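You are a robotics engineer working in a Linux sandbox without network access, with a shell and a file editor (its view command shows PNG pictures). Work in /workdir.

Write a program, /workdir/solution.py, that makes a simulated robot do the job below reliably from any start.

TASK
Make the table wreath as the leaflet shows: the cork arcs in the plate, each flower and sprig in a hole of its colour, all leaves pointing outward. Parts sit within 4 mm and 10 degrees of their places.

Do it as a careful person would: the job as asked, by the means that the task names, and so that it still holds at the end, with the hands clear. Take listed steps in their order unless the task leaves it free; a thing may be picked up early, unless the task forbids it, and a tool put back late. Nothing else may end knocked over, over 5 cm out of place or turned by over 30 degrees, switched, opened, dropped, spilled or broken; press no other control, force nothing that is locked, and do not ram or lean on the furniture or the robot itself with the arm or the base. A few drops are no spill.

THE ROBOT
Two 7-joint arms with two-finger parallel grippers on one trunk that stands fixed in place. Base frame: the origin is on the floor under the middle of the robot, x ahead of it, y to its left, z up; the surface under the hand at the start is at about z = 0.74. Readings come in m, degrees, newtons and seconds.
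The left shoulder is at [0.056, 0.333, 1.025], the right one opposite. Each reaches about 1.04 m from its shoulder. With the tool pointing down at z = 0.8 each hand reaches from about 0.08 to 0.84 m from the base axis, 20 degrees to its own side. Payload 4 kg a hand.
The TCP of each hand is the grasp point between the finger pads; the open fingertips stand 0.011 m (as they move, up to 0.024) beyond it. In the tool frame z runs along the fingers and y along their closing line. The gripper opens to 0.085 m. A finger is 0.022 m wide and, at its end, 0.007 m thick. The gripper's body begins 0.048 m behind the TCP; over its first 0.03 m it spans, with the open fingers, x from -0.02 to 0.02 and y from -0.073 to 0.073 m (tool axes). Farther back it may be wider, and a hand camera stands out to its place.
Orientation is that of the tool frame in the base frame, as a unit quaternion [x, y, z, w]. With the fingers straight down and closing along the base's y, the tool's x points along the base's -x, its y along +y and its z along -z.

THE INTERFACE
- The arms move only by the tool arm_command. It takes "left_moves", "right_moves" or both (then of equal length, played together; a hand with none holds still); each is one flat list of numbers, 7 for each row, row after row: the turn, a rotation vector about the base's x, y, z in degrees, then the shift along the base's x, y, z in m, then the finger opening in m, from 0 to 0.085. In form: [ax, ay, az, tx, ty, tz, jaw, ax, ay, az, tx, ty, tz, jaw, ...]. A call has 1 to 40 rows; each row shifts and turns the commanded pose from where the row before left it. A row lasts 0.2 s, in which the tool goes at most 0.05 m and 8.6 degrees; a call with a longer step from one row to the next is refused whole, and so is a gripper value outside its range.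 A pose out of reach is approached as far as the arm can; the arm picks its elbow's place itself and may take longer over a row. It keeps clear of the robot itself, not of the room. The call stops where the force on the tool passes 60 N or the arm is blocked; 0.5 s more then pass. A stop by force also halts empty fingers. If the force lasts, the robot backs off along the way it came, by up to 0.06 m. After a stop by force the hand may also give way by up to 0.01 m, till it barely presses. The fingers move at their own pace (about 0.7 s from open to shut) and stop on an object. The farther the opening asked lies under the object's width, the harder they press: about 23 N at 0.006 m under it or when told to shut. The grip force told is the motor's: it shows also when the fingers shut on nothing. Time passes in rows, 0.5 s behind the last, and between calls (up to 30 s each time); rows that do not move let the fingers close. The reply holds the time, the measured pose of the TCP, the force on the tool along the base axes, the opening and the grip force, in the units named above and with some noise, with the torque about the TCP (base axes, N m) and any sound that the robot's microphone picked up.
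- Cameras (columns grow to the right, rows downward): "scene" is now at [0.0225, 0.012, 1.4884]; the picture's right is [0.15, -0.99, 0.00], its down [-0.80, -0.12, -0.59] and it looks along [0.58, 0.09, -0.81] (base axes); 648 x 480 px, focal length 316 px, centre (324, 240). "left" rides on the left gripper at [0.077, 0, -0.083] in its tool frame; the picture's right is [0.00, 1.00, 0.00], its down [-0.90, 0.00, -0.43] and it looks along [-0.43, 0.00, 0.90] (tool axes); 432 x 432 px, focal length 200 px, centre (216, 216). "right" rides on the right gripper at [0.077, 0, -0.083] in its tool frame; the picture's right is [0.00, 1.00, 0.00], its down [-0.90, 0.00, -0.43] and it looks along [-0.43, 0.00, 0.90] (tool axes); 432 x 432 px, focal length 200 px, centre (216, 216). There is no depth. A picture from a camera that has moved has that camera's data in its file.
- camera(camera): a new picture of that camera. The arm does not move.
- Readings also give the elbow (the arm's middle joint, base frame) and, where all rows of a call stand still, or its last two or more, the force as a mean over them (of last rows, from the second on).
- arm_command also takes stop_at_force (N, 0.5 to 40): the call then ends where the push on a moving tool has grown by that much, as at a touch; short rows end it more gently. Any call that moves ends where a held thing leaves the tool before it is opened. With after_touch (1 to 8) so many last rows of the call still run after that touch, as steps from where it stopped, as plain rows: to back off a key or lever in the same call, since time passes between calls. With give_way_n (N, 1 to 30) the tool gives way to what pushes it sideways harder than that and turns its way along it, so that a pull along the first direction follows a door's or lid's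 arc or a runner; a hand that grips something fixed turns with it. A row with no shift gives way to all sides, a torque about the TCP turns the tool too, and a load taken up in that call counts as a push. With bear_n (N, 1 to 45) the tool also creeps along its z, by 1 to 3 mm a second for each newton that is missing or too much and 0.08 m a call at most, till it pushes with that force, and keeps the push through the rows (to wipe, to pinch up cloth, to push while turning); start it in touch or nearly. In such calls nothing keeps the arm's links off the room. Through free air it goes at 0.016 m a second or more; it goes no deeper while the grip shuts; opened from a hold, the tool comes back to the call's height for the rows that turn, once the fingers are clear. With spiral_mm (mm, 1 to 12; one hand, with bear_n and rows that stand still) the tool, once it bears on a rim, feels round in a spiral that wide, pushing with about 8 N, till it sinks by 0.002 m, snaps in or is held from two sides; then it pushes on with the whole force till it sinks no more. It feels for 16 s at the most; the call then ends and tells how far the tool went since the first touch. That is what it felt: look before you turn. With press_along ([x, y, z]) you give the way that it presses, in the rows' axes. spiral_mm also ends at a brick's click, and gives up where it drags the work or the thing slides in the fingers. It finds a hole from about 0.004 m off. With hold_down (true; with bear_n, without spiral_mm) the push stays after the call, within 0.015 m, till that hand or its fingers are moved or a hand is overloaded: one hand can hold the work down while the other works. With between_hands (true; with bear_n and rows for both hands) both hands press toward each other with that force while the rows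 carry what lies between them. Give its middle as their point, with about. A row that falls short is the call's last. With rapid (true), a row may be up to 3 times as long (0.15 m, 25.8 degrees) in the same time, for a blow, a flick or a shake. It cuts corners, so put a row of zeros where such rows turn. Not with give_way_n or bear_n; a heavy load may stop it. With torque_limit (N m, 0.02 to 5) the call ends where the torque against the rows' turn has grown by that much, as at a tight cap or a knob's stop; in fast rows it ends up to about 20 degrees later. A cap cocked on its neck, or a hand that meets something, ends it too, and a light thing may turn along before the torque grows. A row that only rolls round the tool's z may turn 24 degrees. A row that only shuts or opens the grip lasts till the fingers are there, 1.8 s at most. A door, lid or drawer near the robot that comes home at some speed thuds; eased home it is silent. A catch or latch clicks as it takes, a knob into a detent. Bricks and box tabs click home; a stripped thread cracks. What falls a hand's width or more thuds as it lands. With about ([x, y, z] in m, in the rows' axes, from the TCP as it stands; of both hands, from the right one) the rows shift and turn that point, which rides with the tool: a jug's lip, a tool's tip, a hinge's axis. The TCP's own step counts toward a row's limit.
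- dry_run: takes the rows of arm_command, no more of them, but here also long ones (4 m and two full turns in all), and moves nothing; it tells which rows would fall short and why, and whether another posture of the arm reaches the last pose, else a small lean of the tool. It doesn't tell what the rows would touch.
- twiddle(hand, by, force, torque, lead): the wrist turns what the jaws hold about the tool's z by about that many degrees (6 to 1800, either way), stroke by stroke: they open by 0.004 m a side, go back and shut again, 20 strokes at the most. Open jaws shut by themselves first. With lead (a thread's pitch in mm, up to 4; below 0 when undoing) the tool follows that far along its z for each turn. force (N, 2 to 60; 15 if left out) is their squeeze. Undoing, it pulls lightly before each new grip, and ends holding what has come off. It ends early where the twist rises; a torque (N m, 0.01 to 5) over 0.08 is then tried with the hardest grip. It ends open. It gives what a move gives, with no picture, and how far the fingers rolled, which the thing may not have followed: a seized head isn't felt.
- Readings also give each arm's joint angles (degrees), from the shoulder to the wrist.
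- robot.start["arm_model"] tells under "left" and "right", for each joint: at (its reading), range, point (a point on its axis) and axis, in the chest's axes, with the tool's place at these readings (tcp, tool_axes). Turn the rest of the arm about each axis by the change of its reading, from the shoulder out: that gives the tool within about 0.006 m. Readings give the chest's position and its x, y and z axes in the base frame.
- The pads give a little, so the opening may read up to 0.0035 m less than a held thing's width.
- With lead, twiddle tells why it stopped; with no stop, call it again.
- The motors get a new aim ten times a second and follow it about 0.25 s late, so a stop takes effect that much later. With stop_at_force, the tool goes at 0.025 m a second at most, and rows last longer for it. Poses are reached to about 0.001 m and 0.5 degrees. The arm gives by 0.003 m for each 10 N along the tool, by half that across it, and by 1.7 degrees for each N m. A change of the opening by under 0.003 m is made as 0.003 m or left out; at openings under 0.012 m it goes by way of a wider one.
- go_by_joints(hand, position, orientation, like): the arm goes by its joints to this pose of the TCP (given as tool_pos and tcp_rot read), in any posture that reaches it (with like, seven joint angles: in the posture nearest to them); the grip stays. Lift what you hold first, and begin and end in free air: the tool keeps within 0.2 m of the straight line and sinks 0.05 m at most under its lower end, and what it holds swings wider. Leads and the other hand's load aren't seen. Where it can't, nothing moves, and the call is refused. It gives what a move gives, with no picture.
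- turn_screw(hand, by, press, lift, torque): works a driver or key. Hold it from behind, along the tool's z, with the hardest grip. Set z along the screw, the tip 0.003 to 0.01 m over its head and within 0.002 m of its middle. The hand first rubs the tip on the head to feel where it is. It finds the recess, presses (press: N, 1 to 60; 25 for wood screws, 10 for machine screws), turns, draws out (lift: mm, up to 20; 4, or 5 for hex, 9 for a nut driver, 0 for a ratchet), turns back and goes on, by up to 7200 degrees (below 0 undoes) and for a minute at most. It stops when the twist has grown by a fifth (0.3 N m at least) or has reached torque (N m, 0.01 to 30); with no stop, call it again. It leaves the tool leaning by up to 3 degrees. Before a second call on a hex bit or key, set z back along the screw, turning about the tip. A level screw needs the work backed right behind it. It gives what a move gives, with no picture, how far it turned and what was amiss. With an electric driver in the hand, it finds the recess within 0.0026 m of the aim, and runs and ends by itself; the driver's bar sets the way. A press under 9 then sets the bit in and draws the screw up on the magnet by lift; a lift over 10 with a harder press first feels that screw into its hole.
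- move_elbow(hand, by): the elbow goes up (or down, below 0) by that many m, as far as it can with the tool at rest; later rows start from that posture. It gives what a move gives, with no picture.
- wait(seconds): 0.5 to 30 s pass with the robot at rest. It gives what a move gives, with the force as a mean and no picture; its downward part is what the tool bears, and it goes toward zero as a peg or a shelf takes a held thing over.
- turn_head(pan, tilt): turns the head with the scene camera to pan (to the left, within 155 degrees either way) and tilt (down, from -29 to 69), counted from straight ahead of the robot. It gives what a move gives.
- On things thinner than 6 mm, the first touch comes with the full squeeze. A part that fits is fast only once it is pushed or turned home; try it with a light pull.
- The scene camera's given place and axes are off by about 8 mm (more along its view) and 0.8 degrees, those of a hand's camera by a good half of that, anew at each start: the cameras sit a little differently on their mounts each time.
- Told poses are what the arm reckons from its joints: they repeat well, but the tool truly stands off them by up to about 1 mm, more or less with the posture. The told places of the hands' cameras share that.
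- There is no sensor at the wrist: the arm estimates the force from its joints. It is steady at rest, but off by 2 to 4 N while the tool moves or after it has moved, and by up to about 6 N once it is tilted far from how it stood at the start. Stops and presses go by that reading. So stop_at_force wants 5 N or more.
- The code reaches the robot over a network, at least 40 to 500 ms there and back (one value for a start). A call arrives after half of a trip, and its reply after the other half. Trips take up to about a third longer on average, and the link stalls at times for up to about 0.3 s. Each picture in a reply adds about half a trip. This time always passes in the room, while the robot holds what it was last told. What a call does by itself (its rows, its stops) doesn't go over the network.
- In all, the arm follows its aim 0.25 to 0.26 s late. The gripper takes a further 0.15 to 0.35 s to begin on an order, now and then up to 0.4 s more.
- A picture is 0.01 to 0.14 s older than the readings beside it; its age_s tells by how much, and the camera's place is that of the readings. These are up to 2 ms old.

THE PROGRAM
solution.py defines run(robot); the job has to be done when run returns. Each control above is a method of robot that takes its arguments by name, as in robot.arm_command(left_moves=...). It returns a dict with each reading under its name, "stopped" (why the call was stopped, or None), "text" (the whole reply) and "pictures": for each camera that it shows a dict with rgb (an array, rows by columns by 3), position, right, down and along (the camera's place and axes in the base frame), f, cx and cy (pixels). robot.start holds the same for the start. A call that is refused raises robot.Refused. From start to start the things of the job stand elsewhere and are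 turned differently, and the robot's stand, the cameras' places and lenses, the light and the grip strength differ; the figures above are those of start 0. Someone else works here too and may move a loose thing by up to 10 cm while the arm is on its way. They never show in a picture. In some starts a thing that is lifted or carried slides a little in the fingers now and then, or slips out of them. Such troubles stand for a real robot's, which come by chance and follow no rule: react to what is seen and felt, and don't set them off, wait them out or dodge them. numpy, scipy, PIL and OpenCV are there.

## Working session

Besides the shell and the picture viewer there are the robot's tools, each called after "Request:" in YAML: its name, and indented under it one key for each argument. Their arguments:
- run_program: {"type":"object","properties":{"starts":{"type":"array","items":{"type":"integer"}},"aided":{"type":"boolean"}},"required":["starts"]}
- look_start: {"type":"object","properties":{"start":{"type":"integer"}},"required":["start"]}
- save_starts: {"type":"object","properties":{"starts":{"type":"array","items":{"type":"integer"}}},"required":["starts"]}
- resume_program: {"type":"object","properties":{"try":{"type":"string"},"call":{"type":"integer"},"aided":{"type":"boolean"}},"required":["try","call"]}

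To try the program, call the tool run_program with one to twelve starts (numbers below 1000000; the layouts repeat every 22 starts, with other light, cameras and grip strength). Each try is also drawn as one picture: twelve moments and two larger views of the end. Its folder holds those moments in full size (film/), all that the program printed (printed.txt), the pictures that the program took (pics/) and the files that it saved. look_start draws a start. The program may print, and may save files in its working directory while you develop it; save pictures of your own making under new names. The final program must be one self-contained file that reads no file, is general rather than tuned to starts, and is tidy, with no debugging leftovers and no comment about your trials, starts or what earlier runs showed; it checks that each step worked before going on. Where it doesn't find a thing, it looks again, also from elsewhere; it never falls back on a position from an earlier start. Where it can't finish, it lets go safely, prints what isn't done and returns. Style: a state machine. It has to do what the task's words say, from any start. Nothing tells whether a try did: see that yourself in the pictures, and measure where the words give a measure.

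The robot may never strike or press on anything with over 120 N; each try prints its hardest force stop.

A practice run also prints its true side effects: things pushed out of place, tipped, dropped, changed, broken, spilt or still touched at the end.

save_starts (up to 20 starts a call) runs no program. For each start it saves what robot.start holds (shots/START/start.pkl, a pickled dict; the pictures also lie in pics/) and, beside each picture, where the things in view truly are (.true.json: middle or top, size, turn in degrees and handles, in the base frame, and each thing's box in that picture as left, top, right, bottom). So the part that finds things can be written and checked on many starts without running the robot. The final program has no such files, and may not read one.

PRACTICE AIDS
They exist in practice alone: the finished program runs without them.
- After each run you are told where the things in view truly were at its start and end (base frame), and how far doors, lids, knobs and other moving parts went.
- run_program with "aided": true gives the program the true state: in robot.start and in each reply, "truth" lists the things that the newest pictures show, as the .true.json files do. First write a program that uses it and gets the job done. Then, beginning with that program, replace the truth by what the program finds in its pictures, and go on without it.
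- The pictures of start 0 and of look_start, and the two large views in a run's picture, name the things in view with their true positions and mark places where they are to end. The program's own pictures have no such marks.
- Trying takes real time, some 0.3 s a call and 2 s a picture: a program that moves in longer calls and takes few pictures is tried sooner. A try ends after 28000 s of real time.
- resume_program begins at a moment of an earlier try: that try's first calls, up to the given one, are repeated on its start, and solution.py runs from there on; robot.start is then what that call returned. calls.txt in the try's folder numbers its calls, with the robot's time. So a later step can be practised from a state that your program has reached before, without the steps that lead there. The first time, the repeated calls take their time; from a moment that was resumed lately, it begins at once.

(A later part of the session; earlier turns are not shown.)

```bash
cd /workdir && cat src/e_rig.py src/f_world.py
```

```text
# ---------------------------------------------------------------- the robot

LIGHT_GRIP = 10.5  # N


class Hand:
    """One arm with its gripper and camera.  Its poses are the true ones, as far as the calibration knows them."""

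    def __init__(self, rig, name, chest):
        self.rig, self.name, self.side = rig, name, SIDE[name]
        self.arm = Arm(rig.readings["arm_model"][name], chest)
        self.joint_offsets, self.base_offset = np.zeros(7), np.zeros(3)
        self.jaw = self.opening
        self.aim = self.tool
        self.load = np.zeros((0, 4))

    @property
    def other(self):
        return self.rig.hands[OTHER[self.name]]

    @property
    def joints(self):
        return np.array(self.rig.readings[self.name + "_joint angles"])

    @property
    def opening(self):
        return self.rig.readings[self.name + "_opening"]

    @property
    def force(self):
        return self.rig.readings[self.name + "_grasp_force"]

    @property
    def tool(self):
        readings = self.rig.readings
        told = pose(readings[self.name + "_tool_pos"], Rotation.from_quat(readings[self.name + "_tcp_rot"]).as_matrix())
        return self.error(self.joints) @ told

    @property
    def boxes(self):
        return gripper_boxes(min(self.opening, OPEN))

    def height(self, T):
        """How far the lowest point of the gripper and its load is over the table, with the tool at T."""
        load = moved_balls(T, self.load)
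        return min([headroom(T, self.boxes), *(load[:, 2] - load[:, 3] - TABLE)])

    def error(self, q):
        """What takes a told pose to the true one in the posture q."""
        told, true = self.arm.forward([q, q + self.joint_offsets])[0]
        return shifted(true, self.base_offset) @ inverse(told)

    def rows(self, waypoints, step):
        rows, last = [], self.aim
        for T in waypoints:
            shift, spin = difference(last, T)
            count = int(max(1, np.ceil(length(shift) / step), np.ceil(length(spin) / 8)))
            rows += [[*(spin / count), *(shift / count), self.jaw]] * count
            last = T
        return rows

    def play(self, rows, **options):
        for first in range(0, len(rows), 40):
            moves = [float(number) for row in rows[first:first + 40] for number in row]
            self.rig.readings = self.rig.robot.arm_command(**{self.name + "_moves": moves}, **options)
            if self.rig.readings["stopped"]:
                return False
        return True

    def line(self, *waypoints, step=0.035, **options):
        """Goes straight through the waypoints; tells whether it came to the last one."""
        free = self.play(self.rows(waypoints, step), **options)
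        shift, spin = difference(self.tool, waypoints[-1])
        arrived = free and length(shift) < 4 * MM and length(spin) < 3
        self.aim = waypoints[-1] if arrived else self.tool
        return arrived

    def settle(self, T, within=0.4 * MM):
        """Goes to T and takes out what the arm misses it by."""
        arrived = self.line(T)
        for _ in range(3):
            shift, spin = difference(self.tool, T)
            if not arrived or (length(shift) < within and length(spin) < 0.6):
                break
            self.play([[*(0.7 * spin), *(0.7 * shift), self.jaw]])
        return arrived

    def grip(self, opening):
        self.jaw = float(np.clip(opening, 0, OPEN))
        self.play([[0, 0, 0, 0, 0, 0, self.jaw]] * 3)

    def squeeze(self, width):
        """Shuts the fingers step by step on something frail of about that width, till they hold it lightly."""
        if self.jaw > width:
            self.grip(width - 2 * MM)
        while self.force < LIGHT_GRIP and self.jaw > width - 0.012:
            self.grip(self.jaw - max((LIGHT_GRIP + 2 - self.force) / 4.5, 1.0) * MM)

    def swing(self, q):
        """Goes to the posture q by the joints, or where that is refused by rows along the same way."""
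        T = self.arm.forward(q)[0][0]
        try:
            self.rig.readings = self.rig.robot.go_by_joints(
                hand=self.name, position=T[:3, 3].tolist(), like=[float(angle) for angle in q],
                orientation=Rotation.from_matrix(T[:3, :3]).as_quat().tolist())
            self.aim = self.error(q) @ T
            if self.rig.readings["stopped"] or length(difference(self.tool, self.aim)[0]) > 4 * MM:
                self.aim = self.tool
        except self.rig.robot.Refused:
            way = np.linspace(self.joints, q, 2 + int(np.abs(q - self.joints).max() / 7))[1:]
            self.line(*self.arm.forward(way)[0])
        shift, spin = difference(self.tool, T)
        if length(shift) > 0.01 or length(spin) > 5:
            raise Setback(f"the {self.name} arm found no way")


Sighting = namedtuple("Sighting", "camera joints told f centre rings")  # a ring is its arc, its hole and its pixel


class Rig:
    """The two hands and the three cameras."""

    def __init__(self, robot):
        self.robot, self.readings = robot, robot.start
        chest = pose(robot.start["chest position"], np.array(robot.start["chest axes"]).T)
        self.hands = {name: Hand(self, name, chest) for name in HANDS}
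        self.mounts = {camera: np.eye(4) for camera in ("scene",) + HANDS}
        self.gains = {camera: np.ones(3) for camera in self.mounts}
        for camera, picture in robot.start["pictures"].items():
            self.gains[camera] = white_balance(self.view_of(camera, picture))
        self.sightings, self.sighted_arcs = [], []

    def look(self, camera):
        return self.view_of(camera, self.robot.camera(camera=camera)["pictures"][camera])

    def view_of(self, camera, picture):
        view = View(camera, picture, self.gains[camera])
        if camera in HANDS:
            view.joints = self.hands[camera].joints
            self.place(view)
        for hand in self.hands.values():
            corners = apply(hand.tool, box_corners(hand.boxes))
            for box in corners[:FINGER_AND_PALM_BOXES] if hand.name == camera else corners:
                view.block(box)
        view.n, view.raw_blocked = getattr(self.robot, "n", 0), view.blocked.copy()  # DEV
        return view

    def place(self, view):
        view.pose = self.hands[view.camera].error(view.joints) @ view.told @ self.mounts[view.camera]

    def calibrate(self, views, z):
        """Adds the arcs that these views show at the height z to the sightings, and fits the hands to all of them."""
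        first = len(self.sighted_arcs)
        for view in views:
            rings = []
            for arc in find_arcs(view, z):
                known = [k for k in range(first, len(self.sighted_arcs)) if same_arc(arc, self.sighted_arcs[k])]
                if not known:
                    known = [len(self.sighted_arcs)]
                    self.sighted_arcs.append(arc)
                rings += [(known[0], k, *view.project(ring)[0]) for k, ring in measure_rings(view, arc).items()]
            if rings:
                rings = np.array(rings)
                self.sightings.append(Sighting(view.camera, view.joints, view.told, view.f, view.centre, rings))
        if self.sightings:
            self.adjust()
        for view in views:
            self.place(view)

    def adjust(self):
        """Bundle adjustment of the camera mounts, the joints' offsets and the sighted arcs."""
        views = self.sightings
        rings = np.concatenate([view.rings for view in views])
        in_view = np.concatenate([[k] * len(view.rings) for k, view in enumerate(views)])
        on_arc, holes = rings[:, 0].astype(int), HOLES[rings[:, 1].astype(int)]
        by_hand = np.array([HANDS.index(view.camera) for view in views])
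        told, arcs = np.array([view.told for view in views]), np.array(self.sighted_arcs)
        chains = [self.hands[view.camera].arm.forward(view.joints) for view in views]
        pivots, axes = (np.concatenate([chain[k] for chain in chains]) for k in (1, 2))
        levers = np.cross(axes, told[:, None, :3, 3] - pivots)
        lenses = np.array([[view.f, *view.centre] for view in views])[in_view]
        hand_spread = np.array([4 * MM] * 3 + [0.008] * 3 + [0.002] * 7 + [0.6 * MM] * 3)
        spread = np.concatenate([hand_spread, hand_spread, np.full(3 * len(views), 0.2 * MM),
                                 np.tile([0.02, 0.02, 0.1], len(arcs))])

        def parts(x):
            hands, slack, moves = np.split(x * spread, [32, 32 + 3 * len(views)])
            return hands.reshape(2, 16), slack.reshape(-1, 3), moves.reshape(-1, 3)

        def residuals(x):
            hands, slack, moves = parts(x)
            own = hands[by_hand]
            sway = Rotation.from_rotvec((own[:, 6:13, None] * axes).sum(1)).as_matrix()
            R = sway @ told[:, :3, :3] @ Rotation.from_rotvec(own[:, 3:6]).as_matrix()
            eyes = (told[:, :3, 3] + (told[:, :3, :3] @ own[:, :3, None])[..., 0]
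                    + (own[:, 6:13, None] * levers).sum(1) + own[:, 13:] + slack)
            turned = Rotation.from_rotvec(moves[:, 2:] * Z).as_matrix() @ arcs[:, :3, :3]
            places = (turned[on_arc] @ holes[..., None])[..., 0] + (arcs[:, :3, 3] + moves * (X + Y))[on_arc]
            local = ((places - eyes[in_view])[:, None] @ R[in_view])[:, 0]
            miss = (lenses[:, 1:] + lenses[:, :1] * local[:, :2] / local[:, 2:] - rings[:, 2:]) / 0.15
            softened = miss / (1 + (miss ** 2).sum(1, keepdims=True) / 4) ** 0.35
            return np.concatenate([softened.ravel(), x])

        fit = least_squares(residuals, np.zeros(len(spread)), method="lm", max_nfev=60 * len(spread))
        hands, _, moves = parts(fit.x)
        self.sighted_arcs = [pose(arc[:3, 3] + move * (X + Y), turn(Z, np.degrees(move[2])) @ arc[:3, :3])
                             for arc, move in zip(arcs, moves)]
        for name, own in zip(HANDS, hands):
            hand = self.hands[name]
            self.mounts[name] = pose(own[:3], Rotation.from_rotvec(own[3:6]).as_matrix())
            hand.joint_offsets, hand.base_offset = np.degrees(own[6:13]), own[13:]
            hand.aim = hand.tool

# ---------------------------------------------------------------- what is known about the table

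HOLE_DEPTH = 0.0183


class Bench:
    """The things on the table, as last seen.  A hole is named by its quarter of the plate and its number on the arc."""

    def __init__(self):
        self.plate = None
        self.leaflet = np.zeros((0, 4))
        self.racks, self.loose_arcs, self.seated_arcs = [], [], {}
        self.loose_parts, self.leads, self.planted = [], [], {}
        self.relief = self.sure_relief = None

    def slot(self, number):
        """The pose of an arc that sits in that quarter of the plate."""
        return self.plate @ flat_pose((0, 0, 0), 45 + 90 * number)

    def holes(self, kind):
        return [(slot, k) for slot in self.seated_arcs for k, colour in enumerate(HOLE_COLOURS) if colour == kind.hole]

    def free_holes(self, kind):
        return [hole for hole in self.holes(kind) if hole not in self.planted]

    def mouth(self, hole):
        return apply(self.seated_arcs[hole[0]], HOLES[hole[1]])

    def seat(self, hole):
        """The pose of a part that is home in the hole, with its leaf outward."""
        return flat_pose(self.mouth(hole) - HOLE_DEPTH * Z, bearing(self.mouth(hole) - self.plate[:3, 3]))

    def is_planted(self, kind, point, place):
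        """Whether a planted part of the kind has that point of it at the place."""
        return any(part.kind is kind and length((apply(part.pose, point) - place)[:2]) < 0.016 and place[2] > CORK_TOP
                   for part in self.planted.values())

    def stands_proud(self, hole):
        part = self.planted[hole]
        return part.pose[2, 3] - self.seat(hole)[2, 3] > (3 if part.kind.leafy else 7) * MM

    def twist(self, hole):
        """By how much the leaf of the part in the hole is turned from pointing outward."""
        part = self.planted[hole]
        return part.kind.leafy * abs(wrap(bearing(part.pose[:3, 0]) - bearing(self.seat(hole)[:3, 0])))

    def shift_arc(self, slot, by):
        """Follows an arc that has shifted within the play that it has in the plate."""
        self.seated_arcs[slot] = shifted(self.seated_arcs[slot], by)
        self.planted.update({hole: Part(part.kind, shifted(part.pose, by))
                             for hole, part in self.planted.items() if hole[0] == slot})

    def move_plate(self, plate):
        """Takes the plate's new pose, and moves what is in it along."""
        move = np.eye(4) if self.plate is None else plate @ inverse(self.plate)
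        self.plate = plate
        self.seated_arcs = {slot: move @ arc for slot, arc in self.seated_arcs.items()}
        self.planted = {hole: Part(part.kind, move @ part.pose) for hole, part in self.planted.items()}
        self.draw_relief()

    def ring_offsets(self, views):
        """For the empty holes whose rings show: by how much they lie off their places."""
        offsets = {}
        for kind in KINDS:
            for hole in self.free_holes(kind):
                mouth = self.mouth(hole)
                rings = [measure_ring(view, kind.hole, mouth) for view in views if view.sees(mouth)]
                rings = [ring for ring in rings if ring is not None]
                if rings:
                    offsets[hole] = np.median(rings, 0) - mouth
        return offsets

    def hole_offset(self, view, hole):
        """By how much the hole lies off its place, by its own ring or else by those near it; None where none shows."""
        offsets = self.ring_offsets([view])
        near = [offset for other, offset in offsets.items() if length(self.mouth(other) - self.mouth(hole)) < 0.08]
        print("  rings", hole, len(offsets), len(near), None if hole not in offsets else (offsets[hole][:2] / MM).round(1), near and (np.median(near, 0)[:2] / MM).round(1))  # DEV
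        return offsets.get(hole, np.median(near, 0) if near else None)

    def plate_by_outline(self, views):
        """The plate's pose by its outline and by the dividers or the colours round the wreath, or None."""
        guesses = ([] if self.plate is None else [self.plate[:3, 3]]) + [spot_plate(views)]
        fits = [fit_plate_middle(views, guess) for guess in guesses if guess is not None]
        middle, support = max(fits, key=lambda fit: fit[1], default=(None, 0))
        if support < 35 - len(self.planted):
            return None
        before = 0.0 if self.plate is None else bearing(self.plate[:3, 0])
        if not self.seated_arcs:
            yaw = fit_plate_yaw(views, middle)
        else:
            yaw = before if length((middle - self.plate[:3, 3])[:2]) < 4 * MM else self.wreath_yaw(views, middle)
        return None if yaw is None else flat_pose((*middle[:2], CORK_TOP), before + wrap(yaw - before, 90))

    def locate_plate(self, views):
        """Finds the plate; where its outline is hidden, the rings in it may still show that it has stayed."""
        plate = self.plate_by_outline(views)
        if plate is not None:
            self.move_plate(plate)
        offsets = self.ring_offsets(views)
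        if plate is None: print("  by rings", (np.array([*offsets.values()]) / MM).round(1).tolist())  # DEV
        if plate is None and (len(offsets) < 4 or length([*offsets.values()]).max() > 3 * MM):
            raise Setback("the plate is not to be seen")
        if len(offsets) >= 2:
            places = np.array([self.mouth(hole) for hole in offsets] + [self.plate[:3, 3]] * 4)
            self.move_plate(fit_flat_pose(places, places + [*offsets.values(), *np.zeros((4, 3))]) @ self.plate)

    def wreath_yaw(self, views, middle):
        yaws, score = bearing(self.plate[:3, 0]) + np.arange(-45, 45, 0.5), 0
        for kind in (ROSE, BUTTERCUP):
            images = [cv2.GaussianBlur(np.float32(view.scores[kind.colour] > 0), (0, 0), 4) for view in views]
            local = np.array([apply(inverse(self.plate), self.planted[hole].middle if hole in self.planted
                                    else self.mouth(hole)) for hole in self.holes(kind)])
            places = np.array([apply(flat_pose((*middle[:2], CORK_TOP), yaw), local) for yaw in yaws])
            score = score + mosaic(views, images, places)[0].mean(1)
        return yaws[score.argmax()] if score.max() > 0.1 else None

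    def locate_arcs(self, views):
        """Finds the arcs that are not yet known to be seated."""
        self.loose_arcs = []
        for arc in arcs_through_rings(views, list(self.seated_arcs.values())):
            slot = next((slot for slot in range(4) if self.sits_in(arc, slot)), None)
            if slot is None:
                self.loose_arcs.append(arc)
            else:
                self.seated_arcs[slot] = self.slot(slot)

    def sits_in(self, arc, slot):
        return length(apply(arc, HOLES) - apply(self.slot(slot), HOLES)).max() < 3 * MM

    def locate_parts(self, views, middle, half):
        """Replaces what is known of the loose parts within `half` of `middle` by what the views show."""
        xs, ys = (np.arange(middle[k] - half[k] - 0.012, middle[k] + half[k] + 0.012, 4 * MM) for k in (0, 1))
        least_evidence = 0.45 if max(half) > 0.1 else 0.28
        found = [part for kind in KINDS for part in find_parts(views, kind, self, xs, ys, least_evidence)]
        kept = [part for part in self.loose_parts if (np.abs(part.middle - middle)[:2] > half).any()
                and all(length(part.middle - new.middle) > 0.018 for new in found)]
        self.loose_parts = kept + found

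    def find_leads(self, views):
        """Notes where the views show the colour of a kind though no known part lies there."""
        grid = level_grid(np.arange(*SEARCH_X, 4 * MM), self.plate[1, 3] + np.arange(-0.55, 0.55, 4 * MM), TABLE + 0.02)
        unexplained = length((grid - self.plate[:3, 3])[..., :2]) > PLATE_RADIUS + 0.04
        for part in self.loose_parts:
            unexplained &= length((grid - part.centre)[..., :2]) > 0.04
        self.leads = []
        for kind in KINDS:
            images = [cv2.GaussianBlur(np.float32(view.scores[kind.hole] > 0), (0, 0), 4) for view in views]
            mean, count = mosaic(views, images, grid)
            score = mean * (count >= 2) * unexplained
            while score.max() > 0.47:
                place = grid.reshape(-1, 3)[score.argmax()]
                print("  lead", kind.name, place.round(3), score.max().round(2))  # DEV
                self.leads.append(Part(kind, pose(place - kind.middle)))
                score[length(grid - place) < 0.05] = 0

    def draw_relief(self):
        """Maps the heights of the hard things, millimetre by millimetre."""
        origin = np.array([SEARCH_X[0], SEARCH_Y[0]])
        self.relief = np.full(np.round(np.diff([SEARCH_X, SEARCH_Y])[:, 0] / MM).astype(int), TABLE, np.float32)
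        bend = heading(np.linspace(-ARC_HALF_ANGLE, ARC_HALF_ANGLE, 16))
        strips = np.stack([ARC_OUTER * bend[:-1], ARC_OUTER * bend[1:], ARC_INNER * bend[1:], ARC_INNER * bend[:-1]], 1)
        shapes = [(apply(self.plate, PLATE_RADIUS * heading(np.arange(0, 360, 6.0))), PLATE_TOP)]
        shapes += [(apply(rack.pose, np.append(rack.half, 0) * CORNERS[[0, 2, 6, 4]]), RACK_TOP) for rack in self.racks]
        shapes += [(strip, strip[:, 2].max()) for T in [*self.loose_arcs, *self.seated_arcs.values()]
                   for strip in apply(T, strips)]
        for outline, top in sorted(shapes, key=lambda shape: shape[1]):
            cv2.fillPoly(self.relief, [np.round((outline[:, :2] - origin) / MM)[:, ::-1].astype(np.int32)], float(top))
        self.sure_relief = cv2.erode(self.relief, np.ones((9, 9), np.uint8))

    def height(self, points, sure=False):
        """The height of what is hard under the points; where it has to be `sure`, edges are not counted."""
        cells = np.round((points[..., :2] - (SEARCH_X[0], SEARCH_Y[0])) / MM).astype(int)
        cells = np.clip(cells, 0, np.array(self.relief.shape) - 1)
        return (self.sure_relief if sure else self.relief)[cells[..., 0], cells[..., 1]]

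    def footing(self, poses, points, balls):
        """For parts with their balls at these points: how far they are sunk in, and how far they are afloat."""
        bottoms = points[..., 2] - balls[:, 3]
        in_hole = (poses[..., 2, 2:3] > 0.9) & (balls[:, 2] < HOLE_DEPTH + MM)
        sunk = (np.where(in_hole, TABLE, self.height(points, sure=True)) - bottoms).max(-1)
        afloat = (bottoms - self.height(points)).min(-1)
        return np.maximum(sunk - 3 * MM, 0), np.maximum(afloat - 6 * MM, 0)

    def hides(self, points, eye):
        """Whether a hard thing stands between the points and the eye."""
        rays = (eye - points) / (eye - points)[..., 2:]
        hidden = np.zeros(points.shape[:-1], bool)
        for z in (TABLE + 0.012, TABLE + 0.023, CORK_TOP - MM):
            hidden |= (points[..., 2] < z) & (self.height(points + rays * (z - points[..., 2:])) > z)
        return hidden

    def obstacles(self, near, but=None):
        """Balls for all that stands near a place, but for one part or arc."""
        span = np.sinh(np.linspace(-2, 2, 91)) * 0.042
        tops = level_grid(near[0] + span, near[1] + span, 0.0).reshape(-1, 3)
        tops[:, 2] = self.height(tops)
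        if any(arc is but for arc in self.loose_arcs):
            local = apply(inverse(but), tops)
            within = np.abs(length(local[:, :2]) - ARC_MIDDLE[0]) < (ARC_OUTER - ARC_INNER) / 2 + 2 * MM
            tops = tops[~(within & (local[:, 0] > 0.9 * np.abs(local[:, 1])))]
        balls = [np.pad(tops[tops[:, 2] > TABLE + MM], ((0, 0), (0, 1))), self.leaflet]
        balls += [part.balls + (0, 0, 0, MM) for part in [*self.loose_parts, *self.planted.values()]
                  if part is not but and length(part.middle - near) < 0.2]
        return np.concatenate(balls)
```

```bash
cd /workdir && cat src/g_travel.py src/h_plan.py; cat tools/build.sh; cat tmp/t1.py
```

```text
# ---------------------------------------------------------------- moving about over the table

FLIGHT = 0.078  # the height over the table above which nothing on it stands, bar the leaflet


def camera_pose(target, distance, azimuth, elevation, lift=10.0):
    """The tool pose whose camera sees the target from there, `lift` degrees above the picture's middle."""
    ray = heading(azimuth) * np.cos(np.radians(elevation)) - Z * np.sin(np.radians(elevation))
    right = heading(azimuth + 90.0)
    axes = turn(right, -lift) @ np.stack([right, np.cross(ray, right), ray], 1)
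    return pose(target - distance * ray, axes) @ inverse(CAMERA_MOUNT)


class Pilot:
    """Takes the hands from place to place, clear of the things on the table, the leaflet and each other."""

    def __init__(self, bench):
        self.bench = bench
        self.resting = set()

    def hazards(self, hand):
        other = hand.other
        return np.concatenate([self.bench.leaflet, moved_balls(other.tool, np.concatenate(
            [box_edges(other.boxes), other.load]))])

    @staticmethod
    def room(hand, T, hazards):
        """How much room a hand on its way has to spare at the pose T."""
        spare = min(hand.height(T) - FLIGHT, clearance(T, hand.boxes, hazards, 0.05) - 0.012)
        if len(hand.load):
            load = moved_balls(T, hand.load)
            gaps = cKDTree(hazards[:, :3]).query(load[:, :3])[0] - load[:, 3]
            spare = min(spare, gaps.min() - 0.025)
        return spare

    def travel(self, hand, q, detours=3):
        self.resting.discard(hand.name)
        hazards = self.hazards(hand)
        way = np.linspace(hand.joints, q, 17)
        tools = hand.arm.forward(way)[0]
        spare = np.array([self.room(hand, T, hazards) for T in tools])
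        worst, places = spare.argmin(), tools[:, :3, 3]
        if spare[worst] > min(0, spare[0], spare[-1]) - 4 * MM:
            # On a way that bulges or sags far, the arm would pick another one of its own: such a way goes in legs.
            bulge = length(places - np.linspace(places[0], places[-1], len(places))).max()
            sag = places[[0, -1], 2].min() - places[:, 2].min()
            legs = int(np.ceil(np.sqrt(max(bulge / 0.11, sag / 0.025, 1))))
            for posture in np.linspace(way[0], q, legs + 1)[1:]:
                hand.swing(posture)
            return
        ways_out = unit([Z, Z - X, Z + hand.side * Y, hand.side * Y, -X])
        aside = np.array([shifted(tools[worst], far * out) for far in (0.04, 0.08, 0.13, 0.2) for out in ways_out])
        for T, via, strain in zip(aside, *hand.arm.refine(aside, np.tile(way[worst], (len(aside), 1)), relax=False)):
            if detours and np.isfinite(strain) and self.room(hand, T, hazards) > 0.02:
                self.travel(hand, via, detours - 1)
                return self.travel(hand, q, detours - 1)
        raise Setback(f"no clear way for the {hand.name} hand")

    def options(self, hand, targets, costs):
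        """The targets that the hand can go to, cheapest first, as (number, posture)."""
        q, strain = hand.arm.solve(targets)
        total = strain + np.abs(q - hand.joints).max(1) / 120 + costs
        hazards = self.hazards(hand)
        return ((k, q[k]) for k in np.argsort(total)
                if np.isfinite(total[k]) and self.room(hand, targets[k], hazards) >= 0)

    def go(self, hand, targets, costs=0.0):
        """Goes to the easiest of the targets and tells which one that was."""
        for k, q in itertools.islice(self.options(hand, np.array(targets), costs), 4):
            try:
                self.travel(hand, q)
                return k
            except Setback as setback:
                print("trying another way:", setback)
        raise Setback(f"the {hand.name} hand can't get there")

    def rise(self, hand, back=0.0):
        """Draws a hand back along its fingers, and then straight up till it and its load are over all things."""
        T = hand.tool @ pose(-back * Z)
        if back or hand.height(T) < FLIGHT:
            hand.line(T, shifted(T, max(FLIGHT + 4 * MM - hand.height(T), 0) * Z), step=0.02)

    def rest(self, hand):
        """Takes a hand out of the way, to its own side."""
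        if hand.name not in self.resting:
            places = [pose((0.34, hand.side * 0.5, 1.0), turn(Z, yaw) @ DOWN) for yaw in range(0, 360, 30)]
            try:
                self.go(hand, places)
            except Setback:
                hand.line(shifted(hand.tool, 0.07 * (Z + hand.side * Y)))
                self.go(hand, places)
            self.resting.add(hand.name)

    def aim_camera(self, hand, target, distance, elevation, azimuth_cost, lift=10.0):
        """Turns the hand's camera on the target, and tells the azimuth that it looks along."""
        if hand.jaw < OPEN and not len(hand.load):
            hand.grip(OPEN)
        choices = [(azimuth, elevation + more, distance * farther,
                    azimuth_cost(azimuth) + abs(more) / 8 + 6 * (farther - 1))
                   for azimuth in range(-180, 180, 20) for more in (0, -14, 14) for farther in (1, 1.25)]
        targets = [camera_pose(target, far, azimuth, high, lift) for azimuth, high, far, _ in choices]
        k = self.go(hand, targets, np.array([choice[3] for choice in choices]))
        return choices[k][0]

    def look(self, hand):
        view = hand.rig.look(hand.name)
        view.blank(self.bench.leaflet)
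        return view

    def look_along(self, hand, target, distance, elevation, azimuth):
        self.aim_camera(hand, target, distance, elevation, lambda a: abs(wrap(a - azimuth)) / 12, lift=14.0)
        return hand.rig.look(hand.name)

    def look_round(self, hand, target, distance, elevation, count=2):
        """Views of the target from sides that lie well apart."""
        views, taken = [], []
        for _ in range(count):
            taken.append(self.aim_camera(hand, target, distance, elevation,
                                         lambda a: sum(max(0, 95 - abs(wrap(a - b))) / 6 for b in taken)))
            views.append(self.look(hand))
        return views

# ---------------------------------------------------------------- choosing grasps

# `tool` is the tool's pose in the thing's frame; `width` is the opening read in the grip, `wide` the one before it;
# a flower's paper head bears only a `light` grip.
Grasp = namedtuple("Grasp", "family tool width wide lean cost light", defaults=[False])
Held = namedtuple("Held", "hand kind grasp pose")  # `pose` is the thing's pose in the tool frame; an arc has no kind
Move = namedtuple("Move", "hand grasp target posture")

HOVER = 0.05  # of a stem's tip over its hole
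HANDOVER_COST = 4.0
# What it costs that a grasp is off by a turn about a flower's stem and by a shift, the cheapest first.
LEEWAY = sorted(((abs(spin) / 5 + length(aside + lift * Z), spin, MM * (aside + lift * Z))
                 for spin in (0, -8, 8, 15) for lift in (0, 3, 6)
                 for aside in (0 * X, *(4.5 * heading(np.arange(0, 360, 45.0))))), key=lambda leeway: leeway[0])


def make_grasp(family, point, depth, approach, closing, width, spare, lean, cost):
    """The grasp whose fingertips reach `depth` beyond the point."""
    tool = pose(point + (depth - tip_reach(width)) * unit(approach), frame(approach, closing))
    return Grasp(family, tool, width, width + spare, lean, cost)


def part_grasps(kind):
    """Grasps by the crown, which can plant a part, and by the leaf or the stem, which lead to a handover."""
    grasps = []
    for closing in heading(np.arange(0, 360, 30.0) + 15 * kind.leafy):
        for lean in (0, -15, 15, -30, 30) + (() if kind.leafy else (-45, 45, -65, 65, -90, 90)):
            grasp = make_grasp("crown", kind.middle, (7.5 if kind.leafy else 9) * MM, turn(closing, lean) @ -Z, closing,
                               kind.width, 0.013, lean, (min(abs(lean), 45) / 28) ** 2)
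            hides_hole = kind.leafy and grasp.tool[0, 0] > 0.5
            cost = grasp.cost + 1.0 * hides_hole + 0.4 * kind.leafy * abs(closing[0])
            grasps.append(grasp._replace(cost=cost, light=not kind.leafy))
        for lean in (-78, 78, -95, 95, -120, 120, -150, 150, 180):
            point, depth = (6 * MM * Z, 4 * MM) if abs(lean) < 100 else (5 * MM * Z, (abs(lean) / 15 - 3) * MM)
            grasps.append(make_grasp("stem", point, depth, turn(closing, lean) @ -Z, closing, 5 * MM, 0.013, lean,
                                     0.5 + 1.5 * kind.leafy))
    blade = turn(Y, -7.8)
    for angle, side, depth in itertools.product(range(-100, 101, 25) if kind.leafy else (), (-1, 1), (6, -5)):
        grasps.append(make_grasp("leaf", np.array([31, 0, 25.6]) * MM, depth * MM, blade @ -heading(angle),
                                 side * blade[:, 2], 3.5 * MM, 0.017, angle, 0.7 * (depth < 0)))
    gripped = {"crown": ~kind.green | (length(kind.balls[:, :2]) < MM), "leaf": kind.on_leaf,
               "stem": kind.balls[:, 2] < 0.019}
    return [grasp for grasp in grasps
            if clearance(grasp.tool, sweep(grasp), kind.balls[~gripped[grasp.family]]) > 0.5 * MM]


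def arc_grasps():
    return [make_grasp("arc", ARC_MIDDLE[0] * heading(angle), (11 - abs(lean) / 8) * MM,
                       turn(heading(angle), lean) @ -Z, side * heading(angle), 0.0431, 0.014, lean,
                       (angle / 18) ** 2 + (lean / 20) ** 2)
            for angle in (0, -14, 14, -30, 30) for lean in (0, -15, 15, -30, 30) for side in (-1, 1)]


def sweep(grasp):
    return gripper_boxes(grasp.wide, grasp.width)


def arc_balls():
    bend = heading(np.linspace(-40, 40, 9))
    return np.array([(*(radius * way)[:2], -0.012, 0.013) for radius in (0.083, 0.105) for way in bend])


def drawn_back(T, by):
    return T @ pose(-by * Z)


def above(T, boxes):
    """Where a hand waits before it comes down to T."""
    near = drawn_back(T, 0.035)
    return shifted(near, max(FLIGHT + 0.012 - headroom(near, boxes), 0) * Z)


def tightness(gap, least, ample):
    return np.inf if gap < least else 4 * max(0.0, 1 - gap / ample) ** 2


GRASPS = {kind: part_grasps(kind) for kind in KINDS}
ARC_GRASPS = arc_grasps()


class Planner:
    """Chooses hands, grasps and holes by what the arms reach with ease and the fingers have room for."""

    def __init__(self, rig, bench, pilot):
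        self.hands, self.bench, self.pilot = list(rig.hands.values()), bench, pilot
        self.tables, self.failed = {}, []

    @property
    def station(self):
        """The place beside the plate over which parts are handed over and looked at."""
        x, y = self.bench.plate[:2, 3]
        return np.array([np.clip(x, 0.46, 0.53), y - np.copysign(0.17, y), TABLE + 0.15])

    def hand_for(self, place):
        return max(self.hands, key=lambda hand: hand.side * (place[1] - self.bench.plate[1, 3] / 3))

    def access(self, thing, grasps, obstacles, least):
        """For each grasp of a thing on the table, how hard it is for the fingers to get there."""
        costs = np.full(len(grasps), np.inf)
        for k, grasp in enumerate(grasps):
            T, boxes = thing @ grasp.tool, sweep(grasp)
            slant = angle_between(T[:3, 2], -Z)
            if slant < 58 and headroom(T, boxes) > 1.2 * MM:
                gap = min(clearance(drawn_back(T, back), boxes, obstacles, 6 * MM) for back in (0, 0.017, 0.035))
                shifts_and_spins = (difference(T, move.target) for move in self.failed)
                tried = sum(length(shift) < 0.012 and length(spin) < 25 for shift, spin in shifts_and_spins)
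                costs[k] = (tightness(gap, least, 6 * MM) + tightness(headroom(T, boxes), 0, 5 * MM)
                            + (slant / 35) ** 2 + 3 * tried)
        return costs

    def reach(self, hand, thing, grasps, costs):
        """Adds the arm's strain to the costs of the grasps, and gives the postures to wait in."""
        costs, postures = costs.copy(), np.zeros((len(grasps), 7))
        chosen = np.flatnonzero(np.isfinite(costs))
        if len(chosen):
            targets = np.array([thing @ grasps[k].tool for k in chosen])
            waits = np.array([above(T, sweep(grasps[k])) for T, k in zip(targets, chosen)])
            postures[chosen], strain = hand.arm.solve(waits)
            lower = hand.arm.refine(targets, postures[chosen], relax=False)[1]
            leaflet = np.array([clearance(T, sweep(grasps[k]), self.bench.leaflet) for T, k in zip(waits, chosen)])
            under_other_arm = np.maximum(-hand.side * targets[:, 1, 3] - 0.33, 0) / 0.04
            failures = sum(length(targets[:, :3, 3] - move.target[:3, 3]) < 0.05
                           for move in self.failed if move.hand is hand)
            costs[chosen] += (0.6 * np.maximum(strain, lower) + np.where(leaflet > 0.008, 0, np.inf)
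                              + under_other_arm ** 2 + 1.5 * failures)
        return costs, postures

    def choose(self, thing, grasps, access, sequel):
        """The best way to take a thing, given what each grasp leads to for each hand, and its cost."""
        best = (np.inf, None)
        for hand in self.hands:
            costs, postures = self.reach(hand, thing, grasps, access + sequel(hand))
            costs += np.abs(postures - hand.joints).max(1) / 400
            k = costs.argmin()
            if costs[k] < best[0]:
                best = (costs[k], Move(hand, grasps[k], thing @ grasps[k].tool, postures[k]))
        return best

    def seating_costs(self, hand, slot, tools, but):
        """How hard it is to set an arc into a quarter of the plate, for tool poses in the arc's frame."""
        targets = self.bench.slot(slot) @ np.asarray(tools)
        strain = hand.arm.solve([shifted(T, 0.075 * Z) for T in targets])[1]
        obstacles = self.bench.obstacles(apply(self.bench.slot(slot), ARC_MIDDLE), but)
        gaps = [clearance(T, gripper_boxes(0.053), obstacles) for T in targets]
        return 0.6 * strain + np.array([tightness(gap, 0.0, 4 * MM) for gap in gaps])

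    def arc_move(self, arcs, slots, least):
        """The best of these arcs to fetch next, the quarter for it, and the way to take it."""
        tools, own = [grasp.tool for grasp in ARC_GRASPS], np.array([grasp.cost for grasp in ARC_GRASPS])
        only = arcs[0] if len(arcs) == 1 else None
        seating = {hand: np.array([self.seating_costs(hand, slot, tools, only) for slot in slots])
                   for hand in self.hands}
        plans = []
        for arc in arcs:
            access = self.access(arc, ARC_GRASPS, self.bench.obstacles(apply(arc, ARC_MIDDLE), but=arc), least)
            plans.append(self.choose(arc, ARC_GRASPS, access + own, lambda hand: seating[hand].min(0)) + (arc,))
        _, move, arc = min(plans, key=lambda plan: plan[0])
        print("  arc plan", [round(plan[0], 1) for plan in plans])  # DEV
        if move is None:
            raise Setback("no way to take an arc")
        return arc, slots[seating[move.hand][:, [grasp is move.grasp for grasp in ARC_GRASPS]].argmin()], move

    def planting_costs(self, hand, kind, hole, targets, least=MM):
        """How hard these tool poses are for setting a part into the hole, with its neighbours in theirs."""
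        bench = self.bench
        earlier = [Part(other, bench.seat(near)).balls for other in KINDS[:KINDS.index(kind) + 1]
                   for near in bench.holes(other) if near != hole]
        obstacles = np.concatenate([bench.obstacles(bench.mouth(hole), but=bench.planted.get(hole)), *earlier])
        boxes = gripper_boxes(kind.width + 0.009, kind.width)
        costs = 0.6 * hand.arm.solve([shifted(T, (HOVER + HOLE_DEPTH) * Z) for T in targets])[1]
        for k in np.flatnonzero(np.isfinite(costs)):
            costs[k] += tightness(clearance(targets[k], boxes, obstacles, 8 * MM), least, 8 * MM)
        return costs

    def planting_table(self, hand, kind, hole):
        """For each grasp, the cost of planting with it in that hole."""
        key = (hand.name, hole, *np.round(self.bench.mouth(hole) / 0.02))
        if key not in self.tables:
            grasps, costs = GRASPS[kind], np.full(len(GRASPS[kind]), np.inf)
            usable = [k for k, grasp in enumerate(grasps) if grasp.family == "crown" and abs(grasp.lean) <= 45]
            targets = [self.bench.seat(hole) @ grasps[k].tool for k in usable]
            costs[usable] = self.planting_costs(hand, kind, hole, targets)
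            if not kind.leafy:
                leans = np.array([grasps[k].lean for k in usable])
                costs[usable] = [costs[usable][leans == lean].min() for lean in leans]
            self.tables[key] = costs + [grasp.cost for grasp in grasps]
        return self.tables[key]

    def courtesy(self, hand, kind):
        """For each free hole, a cost that leaves to the other hand those that it reaches well."""
        holes = self.bench.free_holes(kind)
        others = np.array([min(self.planting_table(hand.other, kind, hole).min(), 5.0) for hole in holes])
        return dict(zip(holes, 0.6 * (others.max() - others)))

    def prospects(self, hand, kind):
        """For each grasp, the cost of getting from there to a planted part, with handovers where needed."""
        direct = {one: np.min([self.planting_table(one, kind, hole) + cost
                               for hole, cost in self.courtesy(one, kind).items()], 0) for one in self.hands}
        back_again = 2 * HANDOVER_COST + direct[hand].min()
        across = HANDOVER_COST + direct[hand.other].min()
        return np.array([min(cost, back_again + 1, across + 2 * HANDOVER_COST) if grasp.family == "crown"
                         else min(across, back_again) + grasp.cost for grasp, cost in zip(GRASPS[kind], direct[hand])])

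    def part_move(self, part, least):
        """The way to take a loose part: as squarely as the things next to it allow."""
        grasps, obstacles = GRASPS[part.kind], self.bench.obstacles(part.middle, but=part)
        lowest, best = np.inf, None
        for penalty, spin, by in LEEWAY:
            if lowest < penalty + 2 * HANDOVER_COST:
                break
            thing = shifted(part.pose, by) @ pose(axes=turn(Z, spin))
            access = np.inf if spin and part.kind.leafy else self.access(thing, grasps, obstacles, least) + penalty
            if np.min(access) < lowest:
                cost, move = self.choose(thing, grasps, access, lambda hand: self.prospects(hand, part.kind))
                if cost < lowest:
                    lowest, best = cost, move
                    told = (access[[g is move.grasp for g in grasps]].round(1), spin, (by / MM).round())  # DEV
        if best is None:
            raise Setback(f"no way to take the {part.kind.name}")
        print("  pick", best.hand.name, best.grasp.family, best.grasp.lean, round(lowest, 1), "access", *told, best.posture.round())  # DEV
        return best._replace(grasp=best.grasp._replace(tool=inverse(part.pose) @ best.target))

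    def adjusting_move(self, hole):
        """The way to take a planted part by its crown, so as to set it right."""
        part = self.bench.planted[hole]
        grasps = [grasp for grasp in GRASPS[part.kind] if grasp.family == "crown" and abs(grasp.lean) <= 30]
        access = self.access(part.pose, grasps, self.bench.obstacles(part.middle, but=part), -4 * MM)
        targets = [self.bench.seat(hole) @ grasp.tool for grasp in grasps]
        move = self.choose(part.pose, grasps, access + [grasp.cost for grasp in grasps],
                           lambda hand: self.planting_costs(hand, part.kind, hole, targets, -4 * MM))[1]
        if move is None:
            raise Setback(f"no way to set the {part.kind.name} right")
        return move

    def planting(self, held):
        """The hole for a held part and the part's pose in it, or None where this hold reaches none."""
        if held.grasp.family != "crown":
            return None
        best = (8 + HANDOVER_COST, None)
        for hole, courtesy in self.courtesy(held.hand, held.kind).items():
            seats = [self.bench.seat(hole) @ pose(axes=turn(Z, yaw))
                     for yaw in range(0, 360, 360 if held.kind.leafy else 20)]
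            costs = self.planting_costs(held.hand, held.kind, hole, [seat @ inverse(held.pose) for seat in seats])
            if costs.min() + courtesy < best[0]:
                best = (costs.min() + courtesy, (hole, seats[costs.argmin()]))
        return best[1]

    def handover(self, held):
        """The giver's posture at the station, and the way in which the other hand takes the part there."""
        giver, taker, grasps = held.hand, held.hand.other, GRASPS[held.kind]
        spun = held.pose if held.kind.leafy else pose(held.pose[:3, 3], frame(held.pose[:3, 2], Y))
        fingers = moved_balls(inverse(spun), box_edges(gripper_boxes(held.grasp.width + 0.008)))
        costs = self.prospects(taker, held.kind)
        for k in np.flatnonzero(np.isfinite(costs)):
            gap = min(clearance(drawn_back(grasps[k].tool, back), sweep(grasps[k]), fingers, 6 * MM)
                      for back in (0, 0.02, 0.045))
            costs[k] += tightness(gap, 0.3 * MM, 6 * MM)
        takes = [k for k in np.argsort(costs)[:24] if costs[k] < costs.min() + 2 * HANDOVER_COST + 2]
        gives = []
        for aside, pitch, roll in itertools.product((-20, 10, 40), (0, 22, 45, 68), range(0, 360, 30)):
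            axes = turn(Z, -giver.side * (90 - aside)) @ turn(Y, pitch) @ frame(X, Y) @ turn(Z, roll)
            middle = self.station + (0.04 if pitch < 30 else 0) * Z
            gives.append(pose(middle - axes @ apply(spun, held.kind.middle), axes))
        postures, strains = giver.arm.solve(gives)
        easy = unit([0.3, -taker.side, -1])
        pairs = [(0.6 * strains[g] + costs[k], g, k, gives[g] @ spun @ grasps[k].tool)
                 for g in np.flatnonzero(np.isfinite(strains)) for k in takes
                 if self.pilot.room(giver, gives[g], self.bench.leaflet) >= 0]
        pairs = sorted(pairs, key=lambda pair: pair[0] + (angle_between(pair[3][:3, 2], easy) / 35) ** 2)[:250]
        pairs = [pair for pair in pairs if headroom(pair[3], sweep(grasps[pair[2]])) > FLIGHT
                 and clearance(pair[3], sweep(grasps[pair[2]]), self.bench.leaflet) > 0.015]
        if pairs:
            waits, strains = taker.arm.solve([drawn_back(pair[3], 0.075) for pair in pairs])
            strains = np.maximum(strains, taker.arm.refine(np.array([pair[3] for pair in pairs]), waits, False)[1])
            totals = 0.6 * strains + [pair[0] for pair in pairs]
            if np.isfinite(totals.min()):
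                _, g, k, target = pairs[totals.argmin()]
                print("  handover", grasps[k].family, grasps[k].lean, totals.min().round(1), costs[k].round(1), postures[g].round(), waits[totals.argmin()].round())  # DEV
                return postures[g], spun, Move(taker, grasps[k], target, waits[totals.argmin()])
        raise Setback("no way to hand the part over")
#!/bin/bash
# build.sh dev ["python statements: _LIMIT=..; _RESUME=('run',call); _STOP='expr'"] | build.sh (final: DEV lines stripped)
cd /workdir
if [ "$1" = dev ]; then cat src/[a-z]_*.py exp/rec.py > solution.py; [ -n "$2" ] && echo "$2" >> solution.py
else cat src/[a-z]_*.py | grep -v '# DEV$' > solution.py; fi
python3 -m py_compile solution.py && wc -l solution.py
import sys; sys.path.insert(0,'tools')
from L import *
import json,time
def V(run,n):
    f=f'runs/{run}/pics/{n}_right'; p=json.load(open(f+'.json')); p['rgb']=np.array(Image.open(f+'.png').convert('RGB'))
    v=View('right',p,PLAIN_GAINS); T=v.pose@inverse(CAMERA_MOUNT)
    for b in apply(T,box_corners(gripper_boxes(0.0177)))[:11]: v.block(b)
    return v
v=V('041_start200',409); dots=blobs(v,v.rgb[...,0]<0.62*cv2.morphologyEx(v.rgb[...,0],cv2.MORPH_CLOSE,np.ones((11,11),np.uint8)),RACK_TOP,2.5*MM,11*MM); print(dots)
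rack=find_racks([V('039_start200',390)])[0]; print(rack.pose[:3,3],bearing(rack.pose[:3,0]))
stem=np.array([0.632,-0.301,0.75])
for run,a,b,t in (('041',391,395,1),('041',401,403,1),('039',390,403,1),('039',390,399,1),('041',407,409,0),('040',391,393,0)):
    t0=time.time(); print(run,a,b,'true',t,rack_has_risen(V(run+'_start200',a),V(run+'_start200',b),rack,stem),round(time.time()-t0,2))
```

```bash
cd /workdir && grep -n "is_planted" -B12 -A14 src/f_parts.py | head -120; grep -n "^class Part" -A32 src/f_parts.py; cat exp/rec.py | head -80
```

```text
347-    return T if kind.leafy else pose(T[:3, 3], frame(T[:3, 2], np.cross(Z, T[:3, 2]) + 1e-6 * Y))
348-
349-
350-def find_seeds(views, kind, bench, xs, ys, least):
351-    """Where to look for parts of a kind: pairs of a point of the part (its crown or its leaf) and a place."""
352-    crowns = find_patches(views, [crown_evidence(view, kind) for view in views], xs, ys, least, kind.width)
353-    crowns += [part.middle for part in bench.loose_parts if part.kind is kind and in_stretch(part.middle, xs, ys)
354-               and all(length(part.middle - crown) > 6 * MM for crown in crowns)]
355-    seeds = [(kind.middle, crown) for crown in crowns]
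356-    if kind.leafy:
357-        leaves = find_patches(views, [patch_of(view, "green", 7 * MM) for view in views], xs, ys, 0.5, 0.04)
358-        seeds += [(LEAF_MIDDLE, leaf) for leaf in leaves]
359:    return [(point, place) for point, place in seeds if not bench.is_planted(kind, point, place)]
360-
361-
362-def in_stretch(place, xs, ys):
363-    return xs[0] < place[0] < xs[-1] and ys[0] < place[1] < ys[-1]
364-
365-
366-def find_parts(views, kind, bench, xs, ys, least):
367-    """All parts of a kind that the views show over that stretch of the table, the surest first."""
368-    fits = []
369-    for point, place in find_seeds(views, kind, bench, xs, ys, least):
370-        if silhouettes := silhouettes_of(views, kind, place):
371-            fitter = Fitter(silhouettes, bench)
372-            fits.append((fitter.best(poses_about(kind, point, place)), fitter))
373-            fitter.leaf = point is LEAF_MIDDLE  # DEV
57:class Part(namedtuple("Part", "kind pose")):
58-    @property
59-    def middle(self):
60-        return apply(self.pose, self.kind.middle)
61-
62-    @property
63-    def balls(self):
64-        return moved_balls(self.pose, self.kind.balls)
65-
66-    @property
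67-    def centre(self):
68-        return self.balls[:, :3].mean(0)
69-    tilt = property(lambda self: angle_between(self.pose[:3, 2], Z))  # DEV
70-
71-
72-def solid(mask):
73-    """The mask without its cracks and small holes."""
74-    mask = cv2.morphologyEx(mask.astype(np.uint8), cv2.MORPH_CLOSE, np.ones((3, 3), np.uint8))
75-    _, labels, stats, _ = cv2.connectedComponentsWithStats(1 - mask, connectivity=4)
76-    return (mask > 0) | (stats[:, cv2.CC_STAT_AREA] < 150)[labels]
77-
78-
79-def signed_distance(mask):
80-    mask = mask.astype(np.uint8)
81-    return cv2.distanceTransform(1 - mask, cv2.DIST_L2, 5) - cv2.distanceTransform(mask, cv2.DIST_L2, 5) + mask - 0.5
82-
83-
84-def matted(mask, rgb):
85-    """The mask with each pixel near its edge given to the side whose colour it is nearer to."""
86-    mask = mask.astype(np.uint8)
87-    around = cv2.dilate(mask, cv2.getStructuringElement(cv2.MORPH_ELLIPSE, (7, 7)))
88-    core = cv2.erode(mask, np.ones((3, 3), np.uint8))
89-    edge = np.nonzero(around - core)

# ---- dev only
import pickle as _pk, time as _tm, os as _os, glob as _gl
np.set_printoptions(precision=4,suppress=True,linewidth=170,legacy='1.25')
_PREP=None; _LIMIT=10**9; _RESUME=None; _STOP=None
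exec(open('/workdir/exp/state.py').read())
class _Rec:
    def __init__(s,r):
        s._r=r; s.Refused=r.Refused; s.start=r.start; s._f=open('calls.pkl','wb'); s.n=0; s.t=0; s._put('start',{},r.start); s.t0=_tm.time(); s.truth={}; s.spent={}
    def _put(s,name,kw,o):
        if isinstance(o,dict):
            o=dict(o); s.t=o.get('t',s.t)
            if 'pictures' in o: o['pictures']={c:{k:v for k,v in p.items() if k!='rgb'} for c,p in o['pictures'].items()}
        _pk.dump((name,kw,o),s._f); s._f.flush()
    def __getattr__(s,name):
        def call(**kw):
            t=_tm.time()
            try: o=getattr(s._r,name)(**kw)
            except s.Refused as e: s._put(name,kw,str(e)); print('  REFUSED',name,str(e)[:150]); raise
            s.truth=o.get('truth') or s.truth; s.n+=1; s._put(name,kw,o); a=s.spent.setdefault(name,[0,0]); a[0]+=1; a[1]+=_tm.time()-t
            if s.n>=_LIMIT: raise KeyError('call limit')
            if o.get('heard'): print('HEARD: '+o['heard'])
            if o.get('stopped') and 'stop_at_force' not in kw: print('  STOPPED',name,o['stopped'][:90])
            return o
        return call
def _state(job,state):
    if state.__name__ not in ('choose','carry','recover'): print(state.__name__)
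    if state.__name__=='choose':
        _dump(job,'state_%04d.pkl'%job.rig.robot.n)
        if _STOP and eval(_STOP): raise KeyError('stop condition')
_print=print
def run(robot):
    import traceback
    r=_N[0]=_Rec(robot); f=open('log.txt','w'); loud=[]
    def p(*a):
        _print('[%d t%.0f r%.0f]'%(r.n,r.t,_tm.time()-r.t0),*a,file=f,flush=True)
        if isinstance(a[0],str) and not a[0].startswith(' ') and (': ' in a[0] or 'wreath is' in a[0]): loud.append('[%d] %s'%(r.n,a[0][:90]))
    globals()['print']=p
    try:
        if _RESUME:
            job=_load('/workdir/runs/%s/state_%04d.pkl'%_RESUME,r); r.n=_RESUME[1]; open('resumed.txt','w').write('%s %d'%_RESUME)
        else: job=Job(r)
        if _PREP: exec(_PREP)
        job.run()
    except Exception: f.write(traceback.format_exc()); loud.append(traceback.format_exc()[-300:] if 'KeyError' not in traceback.format_exc()[-40:] else 'limit')
    finally: p('END',{k:(v[0],round(v[1])) for k,v in r.spent.items()},'cpu %.0f'%_tm.process_time()); _print(' | '.join(loud[:6]+(['...%d...'%len(loud)]+loud[-2:] if len(loud)>6 else [])),'real %.0f'%(_tm.time()-r.t0))
```

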